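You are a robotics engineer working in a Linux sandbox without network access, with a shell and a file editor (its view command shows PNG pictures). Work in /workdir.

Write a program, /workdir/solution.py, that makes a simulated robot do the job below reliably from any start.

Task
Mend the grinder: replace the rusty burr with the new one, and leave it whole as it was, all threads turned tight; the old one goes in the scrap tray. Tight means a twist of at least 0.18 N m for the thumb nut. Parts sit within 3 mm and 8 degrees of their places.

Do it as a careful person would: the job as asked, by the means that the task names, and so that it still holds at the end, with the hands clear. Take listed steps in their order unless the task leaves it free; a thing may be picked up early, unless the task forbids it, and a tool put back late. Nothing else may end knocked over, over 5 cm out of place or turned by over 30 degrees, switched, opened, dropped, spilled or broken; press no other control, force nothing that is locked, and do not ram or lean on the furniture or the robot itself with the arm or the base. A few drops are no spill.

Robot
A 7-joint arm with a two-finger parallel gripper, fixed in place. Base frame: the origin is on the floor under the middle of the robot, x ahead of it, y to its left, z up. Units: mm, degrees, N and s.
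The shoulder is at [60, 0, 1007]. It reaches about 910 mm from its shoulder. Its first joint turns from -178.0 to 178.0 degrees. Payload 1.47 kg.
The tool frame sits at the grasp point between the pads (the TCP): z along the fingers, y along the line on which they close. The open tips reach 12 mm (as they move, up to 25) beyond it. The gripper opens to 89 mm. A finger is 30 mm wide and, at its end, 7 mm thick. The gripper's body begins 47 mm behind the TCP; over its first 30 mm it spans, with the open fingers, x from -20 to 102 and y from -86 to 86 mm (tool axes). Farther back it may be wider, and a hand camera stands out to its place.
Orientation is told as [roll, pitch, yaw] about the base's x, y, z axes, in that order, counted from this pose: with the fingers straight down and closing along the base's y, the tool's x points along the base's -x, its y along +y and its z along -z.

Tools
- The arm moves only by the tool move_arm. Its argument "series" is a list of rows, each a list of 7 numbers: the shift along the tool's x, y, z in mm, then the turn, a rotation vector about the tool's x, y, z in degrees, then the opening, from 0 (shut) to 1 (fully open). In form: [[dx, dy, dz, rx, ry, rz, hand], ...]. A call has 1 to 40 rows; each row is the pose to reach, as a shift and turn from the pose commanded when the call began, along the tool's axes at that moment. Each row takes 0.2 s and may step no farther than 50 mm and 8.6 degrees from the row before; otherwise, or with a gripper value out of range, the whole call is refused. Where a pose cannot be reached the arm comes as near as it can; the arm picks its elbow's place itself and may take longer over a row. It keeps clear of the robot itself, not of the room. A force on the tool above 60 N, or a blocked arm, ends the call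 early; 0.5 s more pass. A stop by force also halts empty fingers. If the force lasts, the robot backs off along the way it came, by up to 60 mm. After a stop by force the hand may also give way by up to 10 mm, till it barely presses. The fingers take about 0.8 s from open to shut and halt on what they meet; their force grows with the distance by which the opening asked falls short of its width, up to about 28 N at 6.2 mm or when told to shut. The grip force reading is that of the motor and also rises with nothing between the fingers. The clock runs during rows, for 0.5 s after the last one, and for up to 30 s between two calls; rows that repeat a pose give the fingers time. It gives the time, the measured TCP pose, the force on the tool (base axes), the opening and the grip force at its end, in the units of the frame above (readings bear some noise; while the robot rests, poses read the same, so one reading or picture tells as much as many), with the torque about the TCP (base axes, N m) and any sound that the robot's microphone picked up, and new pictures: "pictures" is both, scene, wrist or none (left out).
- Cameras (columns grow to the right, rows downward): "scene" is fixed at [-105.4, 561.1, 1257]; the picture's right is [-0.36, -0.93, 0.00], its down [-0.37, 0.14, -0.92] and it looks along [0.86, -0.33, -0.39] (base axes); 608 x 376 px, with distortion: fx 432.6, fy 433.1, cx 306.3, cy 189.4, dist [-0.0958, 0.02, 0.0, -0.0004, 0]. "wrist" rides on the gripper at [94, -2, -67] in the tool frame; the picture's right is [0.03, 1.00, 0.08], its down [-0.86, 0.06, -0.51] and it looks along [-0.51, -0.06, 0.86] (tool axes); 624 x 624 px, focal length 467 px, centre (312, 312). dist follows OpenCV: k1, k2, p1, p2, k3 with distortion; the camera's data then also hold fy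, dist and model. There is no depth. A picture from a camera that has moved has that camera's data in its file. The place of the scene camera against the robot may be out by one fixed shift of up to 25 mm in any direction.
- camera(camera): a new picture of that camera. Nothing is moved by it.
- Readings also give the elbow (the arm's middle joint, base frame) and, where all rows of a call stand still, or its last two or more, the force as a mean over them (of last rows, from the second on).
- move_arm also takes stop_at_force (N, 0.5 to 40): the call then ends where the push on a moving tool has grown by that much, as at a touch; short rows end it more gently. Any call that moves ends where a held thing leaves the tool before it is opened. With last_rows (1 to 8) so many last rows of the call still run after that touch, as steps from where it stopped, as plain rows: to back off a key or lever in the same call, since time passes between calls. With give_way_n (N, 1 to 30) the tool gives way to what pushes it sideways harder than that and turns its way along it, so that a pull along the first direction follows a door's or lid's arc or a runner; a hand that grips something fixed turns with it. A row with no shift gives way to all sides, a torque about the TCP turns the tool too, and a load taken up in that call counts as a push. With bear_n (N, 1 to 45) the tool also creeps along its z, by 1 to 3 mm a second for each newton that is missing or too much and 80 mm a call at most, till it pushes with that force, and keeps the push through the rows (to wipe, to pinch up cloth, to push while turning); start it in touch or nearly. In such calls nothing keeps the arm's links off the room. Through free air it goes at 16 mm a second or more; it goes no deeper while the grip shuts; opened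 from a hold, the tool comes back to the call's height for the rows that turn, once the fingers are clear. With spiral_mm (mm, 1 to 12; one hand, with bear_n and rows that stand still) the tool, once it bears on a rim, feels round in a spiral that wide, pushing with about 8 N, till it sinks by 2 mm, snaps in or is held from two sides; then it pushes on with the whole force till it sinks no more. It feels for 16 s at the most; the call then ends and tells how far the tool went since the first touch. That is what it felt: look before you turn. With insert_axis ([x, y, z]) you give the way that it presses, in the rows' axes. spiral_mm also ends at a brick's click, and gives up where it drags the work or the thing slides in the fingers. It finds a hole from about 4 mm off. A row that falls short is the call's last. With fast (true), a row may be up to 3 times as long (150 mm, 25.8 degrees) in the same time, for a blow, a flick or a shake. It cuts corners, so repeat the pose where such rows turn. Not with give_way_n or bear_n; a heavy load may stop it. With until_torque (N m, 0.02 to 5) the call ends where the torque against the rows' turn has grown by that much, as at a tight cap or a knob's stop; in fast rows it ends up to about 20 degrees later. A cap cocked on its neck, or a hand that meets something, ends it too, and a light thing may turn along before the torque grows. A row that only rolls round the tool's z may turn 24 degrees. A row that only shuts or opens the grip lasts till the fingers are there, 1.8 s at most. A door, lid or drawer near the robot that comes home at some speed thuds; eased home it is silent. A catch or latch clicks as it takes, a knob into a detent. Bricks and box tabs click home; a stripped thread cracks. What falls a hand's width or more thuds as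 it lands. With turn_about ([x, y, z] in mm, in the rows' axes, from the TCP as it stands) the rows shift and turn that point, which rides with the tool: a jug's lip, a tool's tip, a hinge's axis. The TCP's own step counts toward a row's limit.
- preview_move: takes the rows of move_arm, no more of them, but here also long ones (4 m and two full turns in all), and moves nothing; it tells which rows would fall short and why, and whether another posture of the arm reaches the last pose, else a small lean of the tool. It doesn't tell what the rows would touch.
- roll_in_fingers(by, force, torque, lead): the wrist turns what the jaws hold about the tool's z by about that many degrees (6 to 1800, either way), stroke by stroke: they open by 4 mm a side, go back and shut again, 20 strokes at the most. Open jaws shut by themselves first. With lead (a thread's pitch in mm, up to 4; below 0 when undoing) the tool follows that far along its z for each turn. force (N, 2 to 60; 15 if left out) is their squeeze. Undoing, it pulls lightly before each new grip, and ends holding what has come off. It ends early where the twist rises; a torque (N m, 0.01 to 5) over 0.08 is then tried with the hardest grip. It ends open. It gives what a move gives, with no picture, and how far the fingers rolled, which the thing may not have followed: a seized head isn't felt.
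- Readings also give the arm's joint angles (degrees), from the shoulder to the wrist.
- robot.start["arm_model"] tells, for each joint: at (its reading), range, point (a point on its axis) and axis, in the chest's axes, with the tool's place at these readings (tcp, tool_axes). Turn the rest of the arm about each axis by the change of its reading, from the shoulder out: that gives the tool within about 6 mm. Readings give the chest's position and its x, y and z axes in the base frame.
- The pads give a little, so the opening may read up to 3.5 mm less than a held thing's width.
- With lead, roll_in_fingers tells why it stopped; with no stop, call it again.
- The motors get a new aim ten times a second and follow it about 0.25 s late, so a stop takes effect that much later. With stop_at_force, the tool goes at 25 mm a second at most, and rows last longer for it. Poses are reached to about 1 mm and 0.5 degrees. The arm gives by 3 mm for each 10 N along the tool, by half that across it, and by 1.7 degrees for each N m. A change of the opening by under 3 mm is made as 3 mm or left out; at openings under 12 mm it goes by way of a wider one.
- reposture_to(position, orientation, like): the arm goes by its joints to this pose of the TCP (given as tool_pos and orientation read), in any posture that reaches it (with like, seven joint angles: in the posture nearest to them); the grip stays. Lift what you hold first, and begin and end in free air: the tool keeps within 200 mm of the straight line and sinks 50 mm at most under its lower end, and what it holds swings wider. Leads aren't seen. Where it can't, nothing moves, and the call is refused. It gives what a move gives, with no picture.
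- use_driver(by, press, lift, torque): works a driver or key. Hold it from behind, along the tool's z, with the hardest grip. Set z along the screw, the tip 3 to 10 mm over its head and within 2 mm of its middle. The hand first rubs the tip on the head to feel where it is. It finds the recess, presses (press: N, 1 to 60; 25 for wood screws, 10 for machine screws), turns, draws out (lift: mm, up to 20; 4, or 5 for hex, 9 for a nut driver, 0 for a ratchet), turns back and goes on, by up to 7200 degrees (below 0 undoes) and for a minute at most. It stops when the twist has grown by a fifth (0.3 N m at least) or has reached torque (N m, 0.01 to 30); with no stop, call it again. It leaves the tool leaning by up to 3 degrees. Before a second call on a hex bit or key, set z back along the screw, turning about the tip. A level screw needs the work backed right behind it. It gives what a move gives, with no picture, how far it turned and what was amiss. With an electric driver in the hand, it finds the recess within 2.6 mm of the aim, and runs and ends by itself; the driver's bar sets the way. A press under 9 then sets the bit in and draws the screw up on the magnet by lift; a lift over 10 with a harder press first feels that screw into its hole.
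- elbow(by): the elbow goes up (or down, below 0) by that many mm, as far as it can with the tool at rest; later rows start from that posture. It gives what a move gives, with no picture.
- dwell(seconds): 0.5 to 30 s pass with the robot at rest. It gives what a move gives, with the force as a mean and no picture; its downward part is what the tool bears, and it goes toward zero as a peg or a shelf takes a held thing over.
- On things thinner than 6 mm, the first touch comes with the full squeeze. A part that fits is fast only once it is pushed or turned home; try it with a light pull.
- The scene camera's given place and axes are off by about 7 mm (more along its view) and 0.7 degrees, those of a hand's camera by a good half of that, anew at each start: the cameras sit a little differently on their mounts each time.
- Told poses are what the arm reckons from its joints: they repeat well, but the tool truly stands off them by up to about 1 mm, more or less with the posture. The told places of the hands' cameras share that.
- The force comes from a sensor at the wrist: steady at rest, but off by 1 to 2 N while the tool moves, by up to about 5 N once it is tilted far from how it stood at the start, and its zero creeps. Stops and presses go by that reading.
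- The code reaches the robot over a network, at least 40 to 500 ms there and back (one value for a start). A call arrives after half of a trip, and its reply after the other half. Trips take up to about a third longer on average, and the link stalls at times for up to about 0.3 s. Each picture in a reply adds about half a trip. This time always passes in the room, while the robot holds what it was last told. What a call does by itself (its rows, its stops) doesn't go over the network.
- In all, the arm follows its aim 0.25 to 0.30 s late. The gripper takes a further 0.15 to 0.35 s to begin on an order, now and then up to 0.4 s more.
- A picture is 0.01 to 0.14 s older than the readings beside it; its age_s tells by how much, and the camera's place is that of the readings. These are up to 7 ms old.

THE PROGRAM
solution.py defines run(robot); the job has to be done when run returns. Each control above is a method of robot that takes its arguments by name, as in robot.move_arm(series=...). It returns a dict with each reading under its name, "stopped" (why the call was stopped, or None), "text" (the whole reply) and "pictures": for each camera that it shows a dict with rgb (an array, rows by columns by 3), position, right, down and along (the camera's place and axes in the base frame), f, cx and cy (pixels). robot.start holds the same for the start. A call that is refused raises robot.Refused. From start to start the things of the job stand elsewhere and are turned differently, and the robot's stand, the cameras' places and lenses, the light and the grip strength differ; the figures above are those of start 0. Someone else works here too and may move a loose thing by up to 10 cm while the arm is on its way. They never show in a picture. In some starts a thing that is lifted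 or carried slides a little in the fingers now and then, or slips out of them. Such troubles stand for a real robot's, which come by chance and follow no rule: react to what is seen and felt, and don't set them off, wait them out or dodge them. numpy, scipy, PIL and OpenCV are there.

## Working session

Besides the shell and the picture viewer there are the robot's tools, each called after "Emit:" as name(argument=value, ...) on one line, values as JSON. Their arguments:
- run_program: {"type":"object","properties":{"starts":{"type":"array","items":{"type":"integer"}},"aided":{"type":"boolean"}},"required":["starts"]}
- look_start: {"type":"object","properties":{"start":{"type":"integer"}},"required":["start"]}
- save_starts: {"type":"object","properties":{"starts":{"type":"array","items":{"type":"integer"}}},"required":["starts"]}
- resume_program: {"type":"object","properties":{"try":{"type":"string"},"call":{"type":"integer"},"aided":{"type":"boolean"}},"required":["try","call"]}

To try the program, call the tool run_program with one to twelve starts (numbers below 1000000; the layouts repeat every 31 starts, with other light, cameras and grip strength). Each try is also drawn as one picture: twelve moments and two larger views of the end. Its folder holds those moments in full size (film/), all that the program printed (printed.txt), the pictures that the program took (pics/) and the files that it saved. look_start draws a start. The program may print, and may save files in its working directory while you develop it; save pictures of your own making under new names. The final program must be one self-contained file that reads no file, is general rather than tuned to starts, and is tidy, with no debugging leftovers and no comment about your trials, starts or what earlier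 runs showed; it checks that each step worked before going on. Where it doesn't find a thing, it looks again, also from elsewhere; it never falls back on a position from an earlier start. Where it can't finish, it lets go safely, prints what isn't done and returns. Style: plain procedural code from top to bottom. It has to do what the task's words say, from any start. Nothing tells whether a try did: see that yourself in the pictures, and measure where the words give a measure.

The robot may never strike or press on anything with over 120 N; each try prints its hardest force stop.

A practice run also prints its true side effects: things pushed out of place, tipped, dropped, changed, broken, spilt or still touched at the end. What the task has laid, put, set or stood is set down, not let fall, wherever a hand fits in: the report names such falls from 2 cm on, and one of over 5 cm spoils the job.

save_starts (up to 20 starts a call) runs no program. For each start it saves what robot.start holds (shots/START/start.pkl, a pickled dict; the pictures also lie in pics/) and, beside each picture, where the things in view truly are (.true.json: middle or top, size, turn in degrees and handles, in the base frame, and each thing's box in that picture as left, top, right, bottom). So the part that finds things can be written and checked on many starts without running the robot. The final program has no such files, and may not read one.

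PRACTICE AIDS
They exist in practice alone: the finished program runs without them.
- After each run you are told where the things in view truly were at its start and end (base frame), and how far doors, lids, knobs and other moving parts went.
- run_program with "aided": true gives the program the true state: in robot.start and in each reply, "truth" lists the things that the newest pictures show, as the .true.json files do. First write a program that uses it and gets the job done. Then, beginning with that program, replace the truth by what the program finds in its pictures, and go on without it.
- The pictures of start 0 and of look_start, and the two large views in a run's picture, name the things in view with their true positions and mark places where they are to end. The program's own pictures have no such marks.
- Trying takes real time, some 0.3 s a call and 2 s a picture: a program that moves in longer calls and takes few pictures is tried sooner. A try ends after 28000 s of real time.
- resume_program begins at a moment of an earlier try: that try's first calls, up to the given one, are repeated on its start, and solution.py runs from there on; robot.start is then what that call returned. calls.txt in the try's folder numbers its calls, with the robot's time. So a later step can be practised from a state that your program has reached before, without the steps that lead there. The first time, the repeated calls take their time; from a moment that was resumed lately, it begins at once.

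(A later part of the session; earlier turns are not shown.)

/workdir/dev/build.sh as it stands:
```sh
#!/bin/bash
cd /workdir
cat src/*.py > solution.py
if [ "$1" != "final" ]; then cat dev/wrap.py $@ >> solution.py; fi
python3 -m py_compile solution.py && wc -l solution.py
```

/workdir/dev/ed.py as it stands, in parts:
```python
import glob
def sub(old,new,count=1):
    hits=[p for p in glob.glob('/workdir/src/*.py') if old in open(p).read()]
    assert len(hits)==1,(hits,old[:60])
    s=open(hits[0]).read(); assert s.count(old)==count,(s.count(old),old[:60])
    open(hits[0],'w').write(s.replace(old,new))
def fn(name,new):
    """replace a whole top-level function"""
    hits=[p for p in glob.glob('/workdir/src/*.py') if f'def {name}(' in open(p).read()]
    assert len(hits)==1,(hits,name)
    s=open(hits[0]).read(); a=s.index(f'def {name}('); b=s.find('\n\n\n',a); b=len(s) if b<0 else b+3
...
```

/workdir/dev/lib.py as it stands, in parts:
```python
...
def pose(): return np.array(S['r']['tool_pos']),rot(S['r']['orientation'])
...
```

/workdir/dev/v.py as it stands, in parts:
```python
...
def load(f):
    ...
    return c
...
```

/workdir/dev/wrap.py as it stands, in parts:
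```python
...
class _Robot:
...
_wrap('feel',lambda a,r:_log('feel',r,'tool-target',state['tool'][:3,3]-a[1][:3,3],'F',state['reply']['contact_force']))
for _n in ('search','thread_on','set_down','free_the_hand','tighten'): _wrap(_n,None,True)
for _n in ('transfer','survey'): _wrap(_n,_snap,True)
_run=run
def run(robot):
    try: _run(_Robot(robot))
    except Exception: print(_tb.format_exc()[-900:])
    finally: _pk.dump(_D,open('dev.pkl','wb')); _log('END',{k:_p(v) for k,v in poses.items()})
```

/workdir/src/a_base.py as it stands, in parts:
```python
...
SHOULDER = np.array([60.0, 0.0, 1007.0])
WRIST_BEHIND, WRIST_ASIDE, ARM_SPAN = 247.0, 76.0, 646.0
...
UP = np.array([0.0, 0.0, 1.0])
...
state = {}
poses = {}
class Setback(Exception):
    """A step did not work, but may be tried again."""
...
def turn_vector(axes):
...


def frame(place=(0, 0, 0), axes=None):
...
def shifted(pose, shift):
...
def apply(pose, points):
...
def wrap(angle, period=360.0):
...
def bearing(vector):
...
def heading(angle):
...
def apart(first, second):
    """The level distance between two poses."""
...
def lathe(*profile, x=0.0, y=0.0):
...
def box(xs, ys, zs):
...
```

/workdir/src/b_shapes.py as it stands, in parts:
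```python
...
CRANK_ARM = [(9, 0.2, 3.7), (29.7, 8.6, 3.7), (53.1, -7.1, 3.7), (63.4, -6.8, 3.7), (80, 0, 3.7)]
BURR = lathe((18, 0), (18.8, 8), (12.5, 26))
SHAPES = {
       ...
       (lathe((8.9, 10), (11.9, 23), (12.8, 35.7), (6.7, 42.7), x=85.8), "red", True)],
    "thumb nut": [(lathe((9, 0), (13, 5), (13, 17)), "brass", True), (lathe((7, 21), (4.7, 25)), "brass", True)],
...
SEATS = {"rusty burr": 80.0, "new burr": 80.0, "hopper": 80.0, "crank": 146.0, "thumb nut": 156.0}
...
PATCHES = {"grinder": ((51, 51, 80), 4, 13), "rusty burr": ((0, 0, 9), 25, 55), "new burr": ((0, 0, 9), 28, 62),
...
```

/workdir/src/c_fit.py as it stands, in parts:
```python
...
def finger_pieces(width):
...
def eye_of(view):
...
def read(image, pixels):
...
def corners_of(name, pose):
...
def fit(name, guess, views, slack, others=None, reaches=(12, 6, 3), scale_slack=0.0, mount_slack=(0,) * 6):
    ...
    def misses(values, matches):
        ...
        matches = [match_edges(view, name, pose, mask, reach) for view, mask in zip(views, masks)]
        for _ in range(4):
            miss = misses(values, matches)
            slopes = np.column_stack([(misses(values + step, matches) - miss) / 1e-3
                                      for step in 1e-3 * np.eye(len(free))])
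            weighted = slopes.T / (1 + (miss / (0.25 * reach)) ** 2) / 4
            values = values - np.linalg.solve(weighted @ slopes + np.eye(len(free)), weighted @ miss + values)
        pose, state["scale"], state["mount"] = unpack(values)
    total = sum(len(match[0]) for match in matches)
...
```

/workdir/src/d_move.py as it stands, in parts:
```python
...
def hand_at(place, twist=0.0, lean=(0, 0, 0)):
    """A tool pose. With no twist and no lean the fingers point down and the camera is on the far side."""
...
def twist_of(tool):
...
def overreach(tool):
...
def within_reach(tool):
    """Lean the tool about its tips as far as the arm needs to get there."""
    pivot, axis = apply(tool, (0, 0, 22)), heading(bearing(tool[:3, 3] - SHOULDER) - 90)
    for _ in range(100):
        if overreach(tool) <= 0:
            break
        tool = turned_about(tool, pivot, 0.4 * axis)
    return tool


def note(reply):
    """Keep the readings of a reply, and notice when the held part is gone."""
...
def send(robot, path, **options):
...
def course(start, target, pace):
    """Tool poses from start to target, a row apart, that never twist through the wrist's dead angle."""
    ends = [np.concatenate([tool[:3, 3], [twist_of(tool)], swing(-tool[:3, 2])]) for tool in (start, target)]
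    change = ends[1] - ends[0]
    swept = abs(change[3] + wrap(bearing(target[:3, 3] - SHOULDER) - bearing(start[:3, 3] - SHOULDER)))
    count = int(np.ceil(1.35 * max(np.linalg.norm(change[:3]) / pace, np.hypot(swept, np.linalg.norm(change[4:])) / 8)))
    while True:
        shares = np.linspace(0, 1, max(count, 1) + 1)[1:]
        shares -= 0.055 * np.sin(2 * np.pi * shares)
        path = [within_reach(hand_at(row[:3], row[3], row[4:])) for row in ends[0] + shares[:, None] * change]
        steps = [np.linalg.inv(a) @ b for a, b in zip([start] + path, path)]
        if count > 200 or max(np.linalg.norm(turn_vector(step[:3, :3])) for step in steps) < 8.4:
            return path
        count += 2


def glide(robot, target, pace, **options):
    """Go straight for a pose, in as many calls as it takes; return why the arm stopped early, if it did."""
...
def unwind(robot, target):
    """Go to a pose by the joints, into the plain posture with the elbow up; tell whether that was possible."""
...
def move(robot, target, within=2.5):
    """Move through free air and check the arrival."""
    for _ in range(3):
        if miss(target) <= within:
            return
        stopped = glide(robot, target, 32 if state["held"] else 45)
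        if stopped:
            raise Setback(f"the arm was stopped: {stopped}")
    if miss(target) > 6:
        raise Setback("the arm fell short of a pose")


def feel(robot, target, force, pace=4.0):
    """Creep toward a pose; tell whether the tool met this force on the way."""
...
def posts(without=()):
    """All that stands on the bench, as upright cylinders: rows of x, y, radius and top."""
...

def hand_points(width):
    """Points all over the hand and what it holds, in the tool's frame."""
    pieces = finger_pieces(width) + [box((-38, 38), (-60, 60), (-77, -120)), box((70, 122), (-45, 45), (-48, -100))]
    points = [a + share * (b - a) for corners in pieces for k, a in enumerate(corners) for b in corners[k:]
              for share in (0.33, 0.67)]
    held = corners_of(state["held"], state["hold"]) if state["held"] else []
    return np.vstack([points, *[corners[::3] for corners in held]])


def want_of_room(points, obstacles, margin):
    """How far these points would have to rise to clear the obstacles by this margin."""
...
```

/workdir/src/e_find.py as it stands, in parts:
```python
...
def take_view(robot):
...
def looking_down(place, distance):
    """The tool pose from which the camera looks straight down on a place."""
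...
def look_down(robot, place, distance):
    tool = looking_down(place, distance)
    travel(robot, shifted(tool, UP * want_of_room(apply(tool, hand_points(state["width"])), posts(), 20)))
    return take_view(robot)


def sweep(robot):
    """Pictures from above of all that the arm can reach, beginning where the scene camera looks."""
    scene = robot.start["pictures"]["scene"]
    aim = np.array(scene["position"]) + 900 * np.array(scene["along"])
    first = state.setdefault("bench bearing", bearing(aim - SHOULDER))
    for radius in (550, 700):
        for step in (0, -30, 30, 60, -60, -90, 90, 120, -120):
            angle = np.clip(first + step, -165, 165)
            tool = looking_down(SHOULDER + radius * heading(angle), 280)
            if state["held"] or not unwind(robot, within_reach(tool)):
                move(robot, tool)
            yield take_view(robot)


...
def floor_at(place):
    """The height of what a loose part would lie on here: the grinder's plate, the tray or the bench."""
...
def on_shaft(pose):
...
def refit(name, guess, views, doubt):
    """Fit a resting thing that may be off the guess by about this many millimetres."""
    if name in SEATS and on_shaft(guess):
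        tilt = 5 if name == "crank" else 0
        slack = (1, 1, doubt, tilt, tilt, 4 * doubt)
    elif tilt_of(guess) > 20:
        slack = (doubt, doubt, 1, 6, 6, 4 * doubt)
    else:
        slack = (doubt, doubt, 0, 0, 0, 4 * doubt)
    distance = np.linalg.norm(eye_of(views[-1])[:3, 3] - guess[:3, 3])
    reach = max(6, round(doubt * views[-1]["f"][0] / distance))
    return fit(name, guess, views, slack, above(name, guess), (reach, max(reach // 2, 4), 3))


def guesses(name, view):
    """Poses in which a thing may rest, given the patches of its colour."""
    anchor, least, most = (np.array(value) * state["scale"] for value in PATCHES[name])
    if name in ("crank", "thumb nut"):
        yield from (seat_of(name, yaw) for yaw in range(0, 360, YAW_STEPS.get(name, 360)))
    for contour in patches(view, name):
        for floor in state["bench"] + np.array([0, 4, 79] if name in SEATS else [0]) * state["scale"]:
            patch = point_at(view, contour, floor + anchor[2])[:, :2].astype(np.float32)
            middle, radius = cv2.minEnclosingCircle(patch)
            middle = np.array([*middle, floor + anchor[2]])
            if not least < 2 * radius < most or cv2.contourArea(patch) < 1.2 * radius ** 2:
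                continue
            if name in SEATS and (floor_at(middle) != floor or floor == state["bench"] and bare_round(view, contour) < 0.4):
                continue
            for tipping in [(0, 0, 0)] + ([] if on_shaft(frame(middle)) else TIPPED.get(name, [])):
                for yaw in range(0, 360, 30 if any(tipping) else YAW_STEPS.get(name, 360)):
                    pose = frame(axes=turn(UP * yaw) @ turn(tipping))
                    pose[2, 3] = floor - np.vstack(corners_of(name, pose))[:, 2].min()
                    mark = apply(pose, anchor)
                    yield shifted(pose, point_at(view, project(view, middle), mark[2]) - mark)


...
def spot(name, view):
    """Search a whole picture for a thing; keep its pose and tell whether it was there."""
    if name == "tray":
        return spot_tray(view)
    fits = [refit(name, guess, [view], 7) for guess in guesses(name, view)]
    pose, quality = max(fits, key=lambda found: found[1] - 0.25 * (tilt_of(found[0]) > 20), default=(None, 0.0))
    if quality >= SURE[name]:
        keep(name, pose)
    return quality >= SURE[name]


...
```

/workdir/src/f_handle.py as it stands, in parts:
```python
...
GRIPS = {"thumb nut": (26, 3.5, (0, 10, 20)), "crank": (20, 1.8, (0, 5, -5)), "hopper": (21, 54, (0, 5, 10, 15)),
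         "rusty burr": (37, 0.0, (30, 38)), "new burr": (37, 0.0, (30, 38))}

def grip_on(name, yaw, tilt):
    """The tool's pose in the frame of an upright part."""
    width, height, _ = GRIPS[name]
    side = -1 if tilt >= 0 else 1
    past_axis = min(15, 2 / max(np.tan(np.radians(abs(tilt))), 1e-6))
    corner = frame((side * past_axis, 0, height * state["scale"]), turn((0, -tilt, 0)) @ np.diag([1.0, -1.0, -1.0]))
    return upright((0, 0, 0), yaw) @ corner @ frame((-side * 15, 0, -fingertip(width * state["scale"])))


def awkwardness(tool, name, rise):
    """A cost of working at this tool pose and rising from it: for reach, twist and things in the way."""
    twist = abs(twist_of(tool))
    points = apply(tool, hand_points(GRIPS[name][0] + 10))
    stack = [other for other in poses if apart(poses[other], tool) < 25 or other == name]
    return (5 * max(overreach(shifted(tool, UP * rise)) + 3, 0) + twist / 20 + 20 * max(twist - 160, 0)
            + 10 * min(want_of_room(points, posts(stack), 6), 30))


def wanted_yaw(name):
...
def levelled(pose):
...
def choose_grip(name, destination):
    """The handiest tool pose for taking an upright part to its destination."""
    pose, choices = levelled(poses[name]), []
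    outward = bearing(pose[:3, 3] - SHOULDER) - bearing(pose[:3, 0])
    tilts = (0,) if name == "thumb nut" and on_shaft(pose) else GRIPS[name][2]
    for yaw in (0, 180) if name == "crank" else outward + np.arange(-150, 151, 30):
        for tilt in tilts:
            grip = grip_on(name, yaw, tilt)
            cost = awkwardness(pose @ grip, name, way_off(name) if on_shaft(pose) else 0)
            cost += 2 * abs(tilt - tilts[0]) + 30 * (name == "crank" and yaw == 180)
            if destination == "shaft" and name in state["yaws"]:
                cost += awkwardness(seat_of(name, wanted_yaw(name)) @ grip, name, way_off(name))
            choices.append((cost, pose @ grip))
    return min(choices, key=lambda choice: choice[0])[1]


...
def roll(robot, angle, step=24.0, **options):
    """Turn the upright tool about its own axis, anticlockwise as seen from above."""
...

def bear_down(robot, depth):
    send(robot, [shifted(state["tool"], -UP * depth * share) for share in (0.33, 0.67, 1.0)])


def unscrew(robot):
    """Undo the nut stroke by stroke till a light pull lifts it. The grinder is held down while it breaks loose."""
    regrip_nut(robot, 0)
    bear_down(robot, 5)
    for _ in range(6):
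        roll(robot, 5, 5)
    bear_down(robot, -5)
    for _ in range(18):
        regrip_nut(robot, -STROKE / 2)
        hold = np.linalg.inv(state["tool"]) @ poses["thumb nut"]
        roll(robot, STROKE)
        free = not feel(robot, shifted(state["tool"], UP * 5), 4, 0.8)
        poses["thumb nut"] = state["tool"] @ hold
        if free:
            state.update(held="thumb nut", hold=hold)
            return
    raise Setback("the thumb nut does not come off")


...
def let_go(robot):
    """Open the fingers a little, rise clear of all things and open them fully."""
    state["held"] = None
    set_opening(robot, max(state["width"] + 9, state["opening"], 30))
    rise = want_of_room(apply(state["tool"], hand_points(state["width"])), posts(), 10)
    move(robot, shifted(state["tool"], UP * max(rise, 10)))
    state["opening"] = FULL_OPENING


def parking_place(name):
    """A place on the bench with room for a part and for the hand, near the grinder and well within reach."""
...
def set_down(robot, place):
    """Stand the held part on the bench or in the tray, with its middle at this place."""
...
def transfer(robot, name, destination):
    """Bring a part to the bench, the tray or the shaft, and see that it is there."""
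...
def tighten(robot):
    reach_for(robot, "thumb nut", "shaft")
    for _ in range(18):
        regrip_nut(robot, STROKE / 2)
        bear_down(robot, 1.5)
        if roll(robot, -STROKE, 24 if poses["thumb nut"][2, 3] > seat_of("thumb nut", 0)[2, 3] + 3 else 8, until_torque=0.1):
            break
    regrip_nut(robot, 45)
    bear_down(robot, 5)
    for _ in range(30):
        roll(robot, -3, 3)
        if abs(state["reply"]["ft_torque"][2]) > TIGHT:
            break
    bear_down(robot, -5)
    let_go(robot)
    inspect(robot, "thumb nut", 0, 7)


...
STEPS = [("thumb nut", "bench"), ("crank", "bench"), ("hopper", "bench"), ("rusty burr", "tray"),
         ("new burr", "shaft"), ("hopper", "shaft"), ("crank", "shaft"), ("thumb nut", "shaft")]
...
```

```bash
cd /workdir && python3 - <<'E'
exec(open('/workdir/dev/ed.py').read())
sub('[(lathe((9, 0), (13, 5), (13, 17)), "brass", True), (lathe((7, 21), (4.7, 25)), "brass", True)]','[(lathe((9, 0), (13, 5), (13, 17), (4.7, 25)), "brass", True)]')
sub('lathe((18, 0), (18.8, 8), (12.5, 26))','lathe((17.6, 0), (18.8, 8), (12, 26))')
sub('''    total = sum(len(match[0]) for match in matches)
    return pose, float(np.sum(np.abs(misses(values, matches)) < 1.3)) / max(total, 35)''','''    total = sum(len(match[0]) for match in matches)
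    allowed = max(1.3, 0.8 * views[-1]["f"][0] / np.linalg.norm(eye_of(views[-1])[:3, 3] - pose[:3, 3]))
    return pose, float(np.sum(np.abs(misses(values, matches)) < allowed)) / max(total, 35)''')
sub('''        if count > 200 or max(np.linalg.norm(turn_vector(step[:3, :3])) for step in steps) < 8.4:
            return path''','''        if all(np.linalg.norm(step[:3, 3]) < 49 and np.linalg.norm(turn_vector(step[:3, :3])) < 8.4 for step in steps):
            return path
        if count > 200:
            raise Setback("there is no smooth way to a pose")''')
fn('sweep','''
def sweep(robot):
    """Pictures from above of all that the arm can reach, but for the place of the scene camera's stand."""
    stand = frame(robot.start["pictures"]["scene"]["position"])
    for radius, angles in ((550, (10, 40, 70)), (720, (70, 45, 20, -5)), (550, (-20, -50, -80, 100, 130))):
        for angle in angles:
            tool = within_reach(looking_down(SHOULDER + radius * heading(angle), 280))
            if apart(tool, stand) > 240 and unwind(robot, tool):
                yield take_view(robot)
''')
fn('overreach','''
def stretch(tool):
    """How far the wrist is from the shoulder."""
    wrist = tool[:3, 3] - WRIST_BEHIND * tool[:3, 2] - SHOULDER
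    along = wrist @ tool[:3, 2]
    return float(np.hypot(along, np.sqrt(wrist @ wrist - along ** 2) - WRIST_ASIDE))
''')
sub('if overreach(tool) <= 0:','if stretch(tool) <= ARM_SPAN:')
fn('hand_points','''
def hand_points(width):
    """Points all over the wrist, the hand and what it holds, in the tool's frame."""
    pieces = finger_pieces(width) + [box((70, 122), (-45, 45), (-48, -100))]
    points = [a + share * (b - a) for corners in pieces for k, a in enumerate(corners) for b in corners[k:]
              for share in (0.33, 0.67)]
    wrist = lathe((42, -75), *[(58, -z) for z in range(100, 300, 30)])[::3]
    held = corners_of(state["held"], state["hold"]) if state["held"] else []
    return np.vstack([points, wrist, *[corners[::3] for corners in held]])
''')
fn('awkwardness','''
def awkwardness(tool, name, rise):
    """A cost of working at this tool pose and rising from it: for reach, twist and things in the way."""
    twist = abs(twist_of(tool))
    points = apply(tool, hand_points(GRIPS[name][0] + 10))
    stack = [other for other in poses if apart(poses[other], tool) < 25 or other == name]
    return (5 * max(stretch(shifted(tool, UP * rise)) + 3 - ARM_SPAN, 0) + 0.3 * max(330 - stretch(tool), 0)
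            + twist / 20 + 20 * max(twist - 160, 0) + 10 * min(want_of_room(points, posts(stack), 8), 30))
''')
sub('"rusty burr": (37, 0.0, (30, 38)), "new burr": (37, 0.0, (30, 38))','"rusty burr": (37, 0.0, (45,)), "new burr": (37, 0.0, (45,))')
sub('past_axis = min(15, 2 / max(np.tan(np.radians(abs(tilt))), 1e-6))','past_axis = np.interp(abs(tilt), [8, 15, 30, 45], [15, 7.5, 3.5, 3])')
sub('''        slack = (1, 1, doubt, tilt, tilt, 4 * doubt)''','''        slack = (0.3, 0.3, doubt, tilt, tilt, 4 * doubt)''')
sub('''    pose, choices = levelled(poses[name]), []
''','''    pose, choices = levelled(poses[name]), []
    if on_shaft(pose):
        pose[:2, 3] = poses["grinder"][:2, 3]
''')
fn('bear_down','''
def bear_down(robot, force):
    """Push on what is gripped, or ease off, till the tool bears down with about this force."""
    for _ in range(5):
        missing = force - state["reply"]["contact_force"][2]
        if abs(missing) < 1 + 0.15 * force:
            return
        send(robot, [shifted(state["tool"], -UP * missing * share) for share in (0.2, 0.4)])
''')
sub('''    bear_down(robot, 5)
    for _ in range(6):
        roll(robot, 5, 5)
    bear_down(robot, -5)
''','''    bear_down(robot, 12)
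    roll(robot, 25, 4)
    bear_down(robot, 0)
''')
sub('bear_down(robot, 1.5)','bear_down(robot, 4)')
sub('''    bear_down(robot, 5)
    for _ in range(30):
        roll(robot, -3, 3)''','''    bear_down(robot, 12)
    for _ in range(30):
        roll(robot, -1.5, 3)''')
sub('bear_down(robot, -5)','bear_down(robot, 0)')
fn('free_the_hand','''
def straighten(robot):
    """Rise well clear of all things and take the plain posture there."""
    place = np.append(state["tool"][:2, 3], max(state["tool"][2, 3], state["bench"] + 340))
    glide(robot, frame(place, state["tool"][:3, :3]), 32)
    unwind(robot, hand_at(SHOULDER * (1, 1, 0) + 520 * heading(bearing(place - SHOULDER)) + UP * place[2]))


def free_the_hand(robot):
    """Set down whatever is held, and draw back."""
    if state["held"]:
        points = apply(state["tool"], hand_points(state["width"]))
        if not feel(robot, shifted(state["tool"], UP * (want_of_room(points, posts(), 8) + 2)), 8):
            if state.pop("cramped", False):
                straighten(robot)
            set_down(robot, parking_place(state["held"]))
            return
        feel(robot, shifted(state["tool"], UP * -100), 4, 2)
    let_go(robot)
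    if state.pop("cramped", False):
        straighten(robot)
''')
sub('''        raise Setback("the arm fell short of a pose")''','''        state["cramped"] = True
        raise Setback("the arm fell short of a pose")''')
sub('''    move(robot, shifted(state["tool"], UP * max(rise, 10)))''','''    glide(robot, shifted(state["tool"], UP * max(rise, 10)), 20)''')
sub('''    fits = [refit(name, guess, [view], 7) for guess in guesses(name, view)]''','''    fits = [refit(name, guess, [view], 7) for guess in guesses(name, view)]''')
sub('''            if name in SEATS and (floor_at(middle)''','''            if any(np.linalg.norm(apply(poses[other], PATCHES[other][0]) - middle) < 25
                   for other in SEATS if other != name and other in poses and not on_shaft(poses[other])):
                continue
            if name in SEATS and (floor_at(middle)''')
s=open('dev/wrap.py').read()
s=s.replace("_run=run\n","""_run=run
def _resume(robot):
    import base64,zlib
    n,k,blob=RESUME; st,ps=_pk.loads(zlib.decompress(base64.b64decode(blob))); state.update(st); poses.update(ps); _C['n']=n
    robot.start['pictures']['scene']={'position':SCENE}
    note(robot.start)
    try:
        for name,dest in STEPS[k:]: transfer(robot,name,dest)
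        tighten(robot)
    except (Setback,Stuck) as e: print('Giving up',e)
""").replace("try: _run(_Robot(robot))","try: (_resume if 'RESUME' in globals() else _run)(_Robot(robot))")
open('dev/wrap.py','w').write(s)
E
cat > dev/resume.py <<'E'
import sys,pickle,base64,zlib,json,glob,os
d='/workdir/runs/'+sys.argv[1]; k=int(sys.argv[2]); D=pickle.load(open(d+'/dev.pkl','rb'))
n,args,blob=D['snaps'][k]
pos=json.load(open(d+'/pics/000_scene.json'))['position']
open('/tmp/res.py','w').write('SCENE=%r\nRESUME=(%d,%d,%r)\n'%(pos,n,k,base64.b64encode(zlib.compress(blob))))
print('resume at call',n,'after',args); os.system('/workdir/dev/build.sh /tmp/res.py '+' '.join(sys.argv[3:]))
E
dev/build.sh
```

```text
1162 solution.py
```

Emit:
run_program(starts=[4,11,22], aided=true)

```text
start 4: the program ran to its end; ended at 355 s after 186 calls; force stops 0; side effects: none; picture: runs/016_start4/film.png
truly, at the start (base frame, mm): coffee grinder middle [472.0, 374.0, 822.0], turned -52.0 degrees; new burr middle [491.0, 573.0, 751.0], turned -122.0 degrees; hopper middle [475.0, 377.0, 849.0], turned -52.0 degrees; crank middle [503.0, 342.0, 900.0], turned -52.0 degrees; thumb nut middle [475.0, 377.0, 904.0], turned 29.0 degrees; rusty burr middle [475.0, 377.0, 829.0], turned -52.0 degrees; mill scrap top [722.0, 105.0, 742.0], turned -47.0 degrees
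truly, at the end (base frame, mm): coffee grinder middle [472.0, 375.0, 822.0], turned -52.0 degrees; new burr middle [491.0, 573.0, 751.0], turned -122.0 degrees; hopper middle [269.0, 606.0, 770.0], turned -23.0 degrees; crank middle [662.0, 285.0, 759.0], turned 25.0 degrees; thumb nut middle [354.0, 511.0, 750.0], turned 81.0 degrees; rusty burr middle [476.0, 377.0, 829.0], turned -52.0 degrees; mill scrap top [722.0, 105.0, 742.0], turned -47.0 degrees
Giving up: the rusty burr is nowhere to be seen.

start 11: the program ran to its end; ended at 378 s after 193 calls; force stops 0; side effects: none; picture: runs/016_start11/film.png
truly, at the start (base frame, mm): coffee grinder middle [427.0, 342.0, 818.0], turned -49.0 degrees; new burr middle [309.0, 497.0, 748.0], turned -46.0 degrees; hopper middle [430.0, 344.0, 845.0], turned -49.0 degrees; crank middle [458.0, 312.0, 897.0], turned -49.0 degrees; thumb nut middle [430.0, 344.0, 898.0], turned -49.0 degrees; rusty burr middle [430.0, 344.0, 825.0], turned -49.0 degrees; mill scrap top [661.0, 98.0, 739.0], turned -36.0 degrees
truly, at the end (base frame, mm): coffee grinder middle [427.0, 342.0, 818.0], turned -49.0 degrees; new burr middle [309.0, 497.0, 748.0], turned -46.0 degrees; hopper middle [200.0, 572.0, 767.0], turned -16.0 degrees; crank middle [425.0, 541.0, 756.0], turned 57.0 degrees; thumb nut middle [611.0, 326.0, 747.0], turned 53.0 degrees; rusty burr middle [430.0, 345.0, 825.0], turned -49.0 degrees; mill scrap top [661.0, 98.0, 739.0], turned -36.0 degrees
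Giving up: the rusty burr is nowhere to be seen.

start 22: the program ran to its end; ended at 606 s after 351 calls; force stops 0; side effects: none; picture: runs/016_start22/film.png
truly, at the start (base frame, mm): coffee grinder middle [363.0, 513.0, 823.0], turned -37.0 degrees; new burr middle [404.0, 317.0, 747.0], turned -2.0 degrees; hopper middle [365.0, 516.0, 852.0], turned -37.0 degrees; crank middle [403.0, 488.0, 909.0], turned -37.0 degrees; thumb nut middle [365.0, 516.0, 910.0], turned -37.0 degrees; rusty burr middle [365.0, 516.0, 831.0], turned -37.0 degrees; mill scrap top [629.0, 122.0, 738.0], turned -32.0 degrees
truly, at the end (base frame, mm): coffee grinder middle [362.0, 512.0, 823.0], turned -37.0 degrees; new burr middle [404.0, 317.0, 747.0], turned -2.0 degrees; hopper middle [85.0, 651.0, 768.0], turned -10.0 degrees; crank middle [543.0, 398.0, 756.0], turned 40.0 degrees; rusty burr middle [364.0, 515.0, 831.0], turned -37.0 degrees; mill scrap top [629.0, 122.0, 738.0], turned -32.0 degrees
Trying again: the crank catches on its way up.
Trying again: the rusty burr can't be made out.
Trying again: the rusty burr can't be made out.
Giving up: the rusty burr is nowhere to be seen.
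```

```bash
cd /workdir && ls && wc -l src/*.py && cat src/a_base.py src/b_shapes.py src/c_fit.py
```

```text
__pycache__
dev
pics
runs
shots
solution.py
src
start0
  110 src/a_base.py
   40 src/b_shapes.py
  177 src/c_fit.py
  159 src/d_move.py
  274 src/e_find.py
  331 src/f_handle.py
 1091 total
"""Mend the coffee grinder: strip its shaft, swap the burr and build it up again.

Units are mm, degrees and N. Poses are 4 x 4 matrices in the base frame. All things are found
by fitting their outlines to pictures of the wrist camera, which is first calibrated on the grinder.
"""
import cv2
import numpy as np
from scipy import ndimage
from scipy.spatial.transform import Rotation

SHOULDER = np.array([60.0, 0.0, 1007.0])
WRIST_BEHIND, WRIST_ASIDE, ARM_SPAN = 247.0, 76.0, 646.0
FULL_OPENING = 88.8
UP = np.array([0.0, 0.0, 1.0])
TIGHT, STROKE = 0.27, 264.0
SHAFT_TOP = 171.0
CELL = 5.0
CELLS = np.moveaxis(np.mgrid[-1000:1200:CELL, -1100:1100:CELL], 0, 2)

state = {}
poses = {}


class Setback(Exception):
    """A step did not work, but may be tried again."""


class Stuck(Exception):
    """The job cannot go on."""


# ---------------------------------------------------------------- geometry

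def turn(vector):
    return Rotation.from_rotvec(np.asarray(vector, float), degrees=True).as_matrix()


def turn_vector(axes):
    return Rotation.from_matrix(axes).as_rotvec(degrees=True)


def frame(place=(0, 0, 0), axes=None):
    pose = np.eye(4)
    pose[:3, 3] = place
    if axes is not None:
        pose[:3, :3] = axes
    return pose


def upright(place, yaw):
    return frame(place, turn(UP * yaw))


def shifted(pose, shift):
    return frame(pose[:3, 3] + shift, pose[:3, :3])


def turned_about(pose, pivot, vector):
    return frame(pivot, turn(vector)) @ frame(-pivot) @ pose


def apply(pose, points):
    return np.asarray(points, float) @ pose[:3, :3].T + pose[:3, 3]


def wrap(angle, period=360.0):
    return (angle + period / 2) % period - period / 2


def bearing(vector):
    return float(np.degrees(np.arctan2(vector[1], vector[0])))


def heading(angle):
    return np.array([np.cos(np.radians(angle)), np.sin(np.radians(angle)), 0.0])


def swing(direction):
    """The shortest turn that takes straight up to this direction."""
    axis = np.cross(UP, direction)
    sine = np.linalg.norm(axis)
    return axis * np.degrees(np.arctan2(sine, direction[2])) / max(sine, 1e-12)


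def tilt_of(pose):
    return float(np.degrees(np.arccos(np.clip(pose[2, 2], -1, 1))))


def apart(first, second):
    """The level distance between two poses."""
    return float(np.linalg.norm(first[:2, 3] - second[:2, 3]))


# ---------------------------------------------------------------- the things, at their nominal size

def lathe(*profile, x=0.0, y=0.0):
    angles = np.radians(np.arange(0, 360, 7.5))
    return np.vstack([np.c_[x + r * np.cos(angles), y + r * np.sin(angles), np.full(len(angles), z)]
                      for r, z in profile])


def box(xs, ys, zs):
    return np.array([[x, y, z] for x in xs for y in ys for z in zs], float)


def rod(start, end, radius):
    ball = lathe(*[(radius * np.cos(a), radius * np.sin(a)) for a in np.radians([-75, -40, 0, 40, 75])])[::4]
    return np.vstack([ball + start, ball + end])


def raised(shape, height):
    return [(corners + UP * height, cue, hides) for corners, cue, hides in shape]


# A shape is a list of convex pieces from the bottom up: (corners, the cue that marks its edge, whether it hides).
CRANK_ARM = [(9, 0.2, 3.7), (29.7, 8.6, 3.7), (53.1, -7.1, 3.7), (63.4, -6.8, 3.7), (80, 0, 3.7)]
BURR = lathe((17.6, 0), (18.8, 8), (12, 26))
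SHAPES = {
    "grinder": [(box((-67, 67), (-67, 67), (0, 10)), None, True),
                (box((-61.3, 61.3), (-61.3, 61.3), (75, 78)), "dark", True)]
    + [(lathe((3, 78), (2.2, 80), (0.5, 81), x=x, y=y), "brass", True) for x in (-51, 51) for y in (-51, 51)]
    + [(lathe((4.6, 80), (4.6, 156), (2.6, SHAFT_TOP)), None, True)],
    "rusty burr": [(BURR, "red", True)],
    "new burr": [(BURR, "any", True), (lathe((5.5, 0)), "dark", False),
                 (lathe((5.5, 26)), "any", False), (lathe((11.5, 26)), "any", False)],
    "hopper": [(lathe((25, 0), (25, 23)), "green", True), (lathe((25, 23), (48, 51)), "green", True),
               (lathe((42.9, 51.9)), "shade", False), (box((-40, 40), (-3, 3), (46, 51)), "not green", True),
               (lathe((10.4, 40), (10.4, 66)), "not green", True)],
    "crank": [(rod(a, b, 3.6), "dark", True) for a, b in zip(CRANK_ARM, CRANK_ARM[1:])]
    + [(rod(joint, joint, 3.8), None, True) for joint in CRANK_ARM[1:-1]]
    + [(lathe((11.1, 0), (11.1, 10)), "dark", True), (lathe((9.9, 0), (9.9, 10), x=85.8), "dark", True),
       (lathe((8.9, 10), (11.9, 23), (12.8, 35.7), (6.7, 42.7), x=85.8), "red", True)],
    "thumb nut": [(lathe((9, 0), (13, 5), (13, 17), (4.7, 25)), "brass", True)],
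    "tray": [(box((-61, 61), (-48, 48), (0, 24)), None, True)],
}
SHAPES["grinder with hopper"] = SHAPES["grinder"][:-1] + raised(SHAPES["hopper"][:3], 80)
SEATS = {"rusty burr": 80.0, "new burr": 80.0, "hopper": 80.0, "crank": 146.0, "thumb nut": 156.0}
# The patch of colour by which a thing is spotted: its middle on the thing, and its least and greatest size.
PATCHES = {"grinder": ((51, 51, 80), 4, 13), "rusty burr": ((0, 0, 9), 25, 55), "new burr": ((0, 0, 9), 28, 62),
           "hopper": ((0, 0, 45), 75, 120), "crank": ((86, 0, 28), 18, 45), "thumb nut": ((0, 0, 12), 18, 38)}
YAW_STEPS = {"grinder": 15, "crank": 15, "hopper": 40}
# The turns by which a part may lie tipped over.
TIPPED = {"rusty burr": [(0, 100, 0), (0, 180, 0)], "new burr": [(0, 100, 0), (0, 180, 0)],
          "hopper": [(0, 67, 0), (0, 160, 0)], "crank": [(85, 0, 0), (-85, 0, 0)],
          "thumb nut": [(0, 90, 0), (0, 135, 0)]}


SURE = {"grinder": 0.5, "rusty burr": 0.45, "new burr": 0.35, "hopper": 0.45, "crank": 0.4, "thumb nut": 0.5}


# ---------------------------------------------------------------- fitting shapes to pictures

def fingertip(width):
    """How far the tips reach beyond the TCP at this opening."""
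    return float(np.interp(width, [0, 22, 40, 53, 71, 89], [24.6, 25.3, 24.2, 22.5, 18.5, 12.3]))


def finger_pieces(width):
    tip, pieces = fingertip(width), []
    for side in (-1, 1):
        pad, back, knuckle, link = side * (width / 2 + np.array([0, 7.5, 15, 42]))
        pieces.append(box((-15, 15), (pad, back), (tip, tip - 40)))
        pieces.append(box((-15, 15), (pad, knuckle), (tip - 17, tip - 50)))
        pieces.append(np.vstack([box((-17, 17), (pad, knuckle + side * 3), (tip - 38,)),
                                 box((-17, 17), (side * 5, link), (-55,))]))
    return pieces


def surfaces(colour):
    """Masks of the bare bench, of paper, and of the rough grey of steel."""
    sharp, soft = colour.mean(2), cv2.GaussianBlur(colour, (0, 0), 2)
    light = soft.mean(2) + 0.02
    tint = np.ptp(soft, axis=2) / light
    rough = cv2.GaussianBlur(np.abs(sharp - cv2.GaussianBlur(sharp, (0, 0), 3)), (0, 0), 2) / light
    grey = (tint < 0.2) & (light > 0.5)
    rough -= 1.3 * np.median(np.append(rough[grey], 0.005))
    labels, _ = ndimage.label(ndimage.binary_opening(grey & (rough < 0.011), iterations=3))
    bare = labels == 1 + np.argmax(np.bincount(labels.ravel(), minlength=2)[1:])
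    other = ndimage.binary_dilation(ndimage.binary_opening(tint > 0.3, iterations=4), iterations=8)
    return {"bare": bare, "paper": (labels > 0) & ~bare & (light > 1.1), "steel": (rough > 0.018) & ~other}


def make_view(picture, tool, width):
    """Turn a wrist picture into maps of the cues that tell the things apart, with the bench top as grey."""
    rgb = cv2.GaussianBlur(np.asarray(picture["rgb"], np.float32), (0, 0), 0.7)
    sample = rgb[::6, ::6].reshape(-1, 3)
    balanced = sample / state["grey"]
    plain = (balanced.min(1) > 0.75 * balanced.max(1)) & (balanced.mean(1) > 0.55)
    if plain.mean() > 0.05:
        state["grey"] = np.median(sample[plain], axis=0)
    colour = (rgb / state["grey"]).astype(np.float32)
    r, g, b = np.moveaxis(colour, 2, 0)
    green = np.clip((np.minimum(g, 1.5 * b) - r) / (g + r + 0.12), 0, 0.3)
    cues = {"dark": -np.minimum(np.maximum(r, g), 1.2), "shade": -2 * g, "any": (r + g + b) / 2,
            "green": 2 * green, "not green": -2 * green,
            "brass": np.clip((np.minimum(g, 1.1 * r) - b) / (g + b + 0.12), 0, 0.5) * 1.5,
            "red": np.clip((r - g) / (r + g + 0.12), 0, 0.35) * 2}
    axes = Rotation.from_matrix(np.column_stack([picture["right"], picture["down"], picture["along"]])).as_matrix()
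    return {"colour": colour, "cues": cues, **surfaces(colour), "told": frame(picture["position"], axes),
            "f": np.array([picture["f"], picture.get("fy", picture["f"])]), "tool": tool, "width": width,
            "centre": np.array([picture["cx"], picture["cy"]]) - 0.5, "size": rgb.shape[:2]}


def eye_of(view):
    return view["told"] @ state["mount"]


def project(view, points, mount=None):
    eye = eye_of(view) if mount is None else view["told"] @ mount
    local = (points - eye[:3, 3]) @ eye[:3, :3]
    return view["centre"] + view["f"] * local[..., :2] / np.maximum(local[..., 2:], 5.0)


def point_at(view, pixels, height):
    """Where the rays through pixels meet the level plane at this height."""
    eye = eye_of(view)
    rays = ((np.asarray(pixels) - view["centre"]) / view["f"]) @ eye[:3, :2].T + eye[:3, 2]
    return eye[:3, 3] + rays * (height - eye[2, 3]) / rays[..., 2:]


def read(image, pixels):
    pixels = pixels.astype(np.float32)
    return cv2.remap(image, pixels[..., 0], pixels[..., 1], cv2.INTER_LINEAR, borderMode=cv2.BORDER_REPLICATE)


def cover(mask, pixels, margin):
    hull = cv2.convexHull(np.round(np.clip(pixels, -5000, 5000)).astype(np.int32))
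    cv2.fillConvexPoly(mask, hull, 1)
    if margin:
        cv2.polylines(mask, [hull], True, 1, 2 * margin)


def corners_of(name, pose):
    return [apply(pose, corners * state["scale"]) for corners, _, hides in SHAPES[name] if hides]


def hidden_by(view, others):
    """The pixels that the fingers and some other things, given by name and pose, cover."""
    mask = np.zeros(view["size"], np.uint8)
    for corners in finger_pieces(view["width"]):
        cover(mask, project(view, apply(view["tool"], corners)), 3 if state["calibrated"] else 20)
    for name, pose in others.items():
        for corners in corners_of(name, pose):
            cover(mask, project(view, corners), 5)
    return mask


def outline(view, name, pose, hidden):
    """The visible edges of a thing: for each piece its cue, and points in the thing's frame, pixels and normals."""
    hidden, edges = hidden.copy(), []
    for corners, cue, hides in reversed(SHAPES[name]):
        pixels = project(view, apply(pose, corners * state["scale"]))
        if cue:
            order = cv2.convexHull(pixels.astype(np.float32), returnPoints=False)[:, 0]
            order = np.append(order, order[0])
            sides = np.diff(pixels[order], axis=0)
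            lengths = np.linalg.norm(sides, axis=1) + 1e-9
            run = np.append(0, np.cumsum(lengths))
            marks = np.arange(1.5, run[-1], 3.0)
            side = np.searchsorted(run, marks) - 1
            points = np.column_stack([np.interp(marks, run, corners[order, k]) for k in range(3)])
            spots = project(view, apply(pose, points * state["scale"]))
            normals = sides[side][:, ::-1] * [1, -1] / lengths[side, None]
            seen = np.all((spots > 4) & (spots < np.array(view["size"][::-1]) - 5), axis=1)
            seen[seen] = hidden[tuple(np.round(spots[seen]).astype(int).T[::-1])] == 0
            if seen.any():
                edges.append((cue, points[seen], spots[seen], normals[seen]))
        if hides:
            cover(hidden, pixels, 2)
    return edges


def match_edges(view, name, pose, hidden, reach):
    """Search across the outline for the picture's edges: points, matched pixels, normals, offsets, success."""
    steps, found = np.arange(-reach - 2, reach + 2.01, 0.5), []
    for cue, points, spots, normals in outline(view, name, pose, hidden):
        profile = read(view["cues"][cue], spots[:, None] + steps[None, :, None] * normals[:, None])
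        profile = ndimage.gaussian_filter1d(profile, 1.2, axis=1, mode="nearest")
        drop = profile[:, :-6] - profile[:, 6:]
        drop = np.abs(drop) if cue == "any" else drop
        best = 1 + np.argmax(drop[:, 1:-1] * (1 - 0.4 * (steps[4:-4] / reach) ** 2), axis=1)
        before, peak, after = (drop[np.arange(len(best)), best + k] for k in (-1, 0, 1))
        bend = np.minimum(before - 2 * peak + after, -1e-6)
        offsets = steps[3:-3][best] + 0.5 * np.clip((before - after) / (2 * bend), -1.5, 1.5)
        found.append((points, spots + normals * offsets[:, None], normals, offsets, peak > 0.07))
    if not found:
        return np.zeros((0, 3)), np.zeros((0, 2)), np.zeros((0, 2)), np.zeros(0), np.zeros(0, bool)
    return tuple(np.concatenate(column) for column in zip(*found))


def fit(name, guess, views, slack, others=None, reaches=(12, 6, 3), scale_slack=0.0, mount_slack=(0,) * 6):
    """Refine a thing's pose on its edges; return it and the share of its outline that the pictures bear out.

    slack says how far the guess may be off: along and about the base's axes, with 0 for what is known.
    The common scale of the parts and the camera's mount are refined too where they are given slack.
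    """
    spread = np.array([*slack, scale_slack, *mount_slack], float)
    free = np.flatnonzero(spread)
    scale, mount, values = state["scale"], state["mount"], np.zeros(len(free))
    masks = [hidden_by(view, others or {}) for view in views]

    def unpack(values):
        change = np.zeros(len(spread))
        change[free] = values * spread[free]
        return (frame(guess[:3, 3] + change[:3], turn(change[3:6]) @ guess[:3, :3]),
                scale * (1 + change[6]), mount @ frame(change[7:10], turn(change[10:])))

    def misses(values, matches):
        pose, size, eye = unpack(values)
        return np.concatenate([((project(view, apply(pose, points * size), eye) - targets) * normals).sum(1)[good]
                               for view, (points, targets, normals, _, good) in zip(views, matches)])

    pose = guess
    for reach in reaches:
        matches = [match_edges(view, name, pose, mask, reach) for view, mask in zip(views, masks)]
        for _ in range(4):
            miss = misses(values, matches)
            slopes = np.column_stack([(misses(values + step, matches) - miss) / 1e-3
                                      for step in 1e-3 * np.eye(len(free))])
            weighted = slopes.T / (1 + (miss / (0.25 * reach)) ** 2) / 4
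            values = values - np.linalg.solve(weighted @ slopes + np.eye(len(free)), weighted @ miss + values)
        pose, state["scale"], state["mount"] = unpack(values)
    total = sum(len(match[0]) for match in matches)
    allowed = max(1.3, 0.8 * views[-1]["f"][0] / np.linalg.norm(eye_of(views[-1])[:3, 3] - pose[:3, 3]))
    return pose, float(np.sum(np.abs(misses(values, matches)) < allowed)) / max(total, 35)
```

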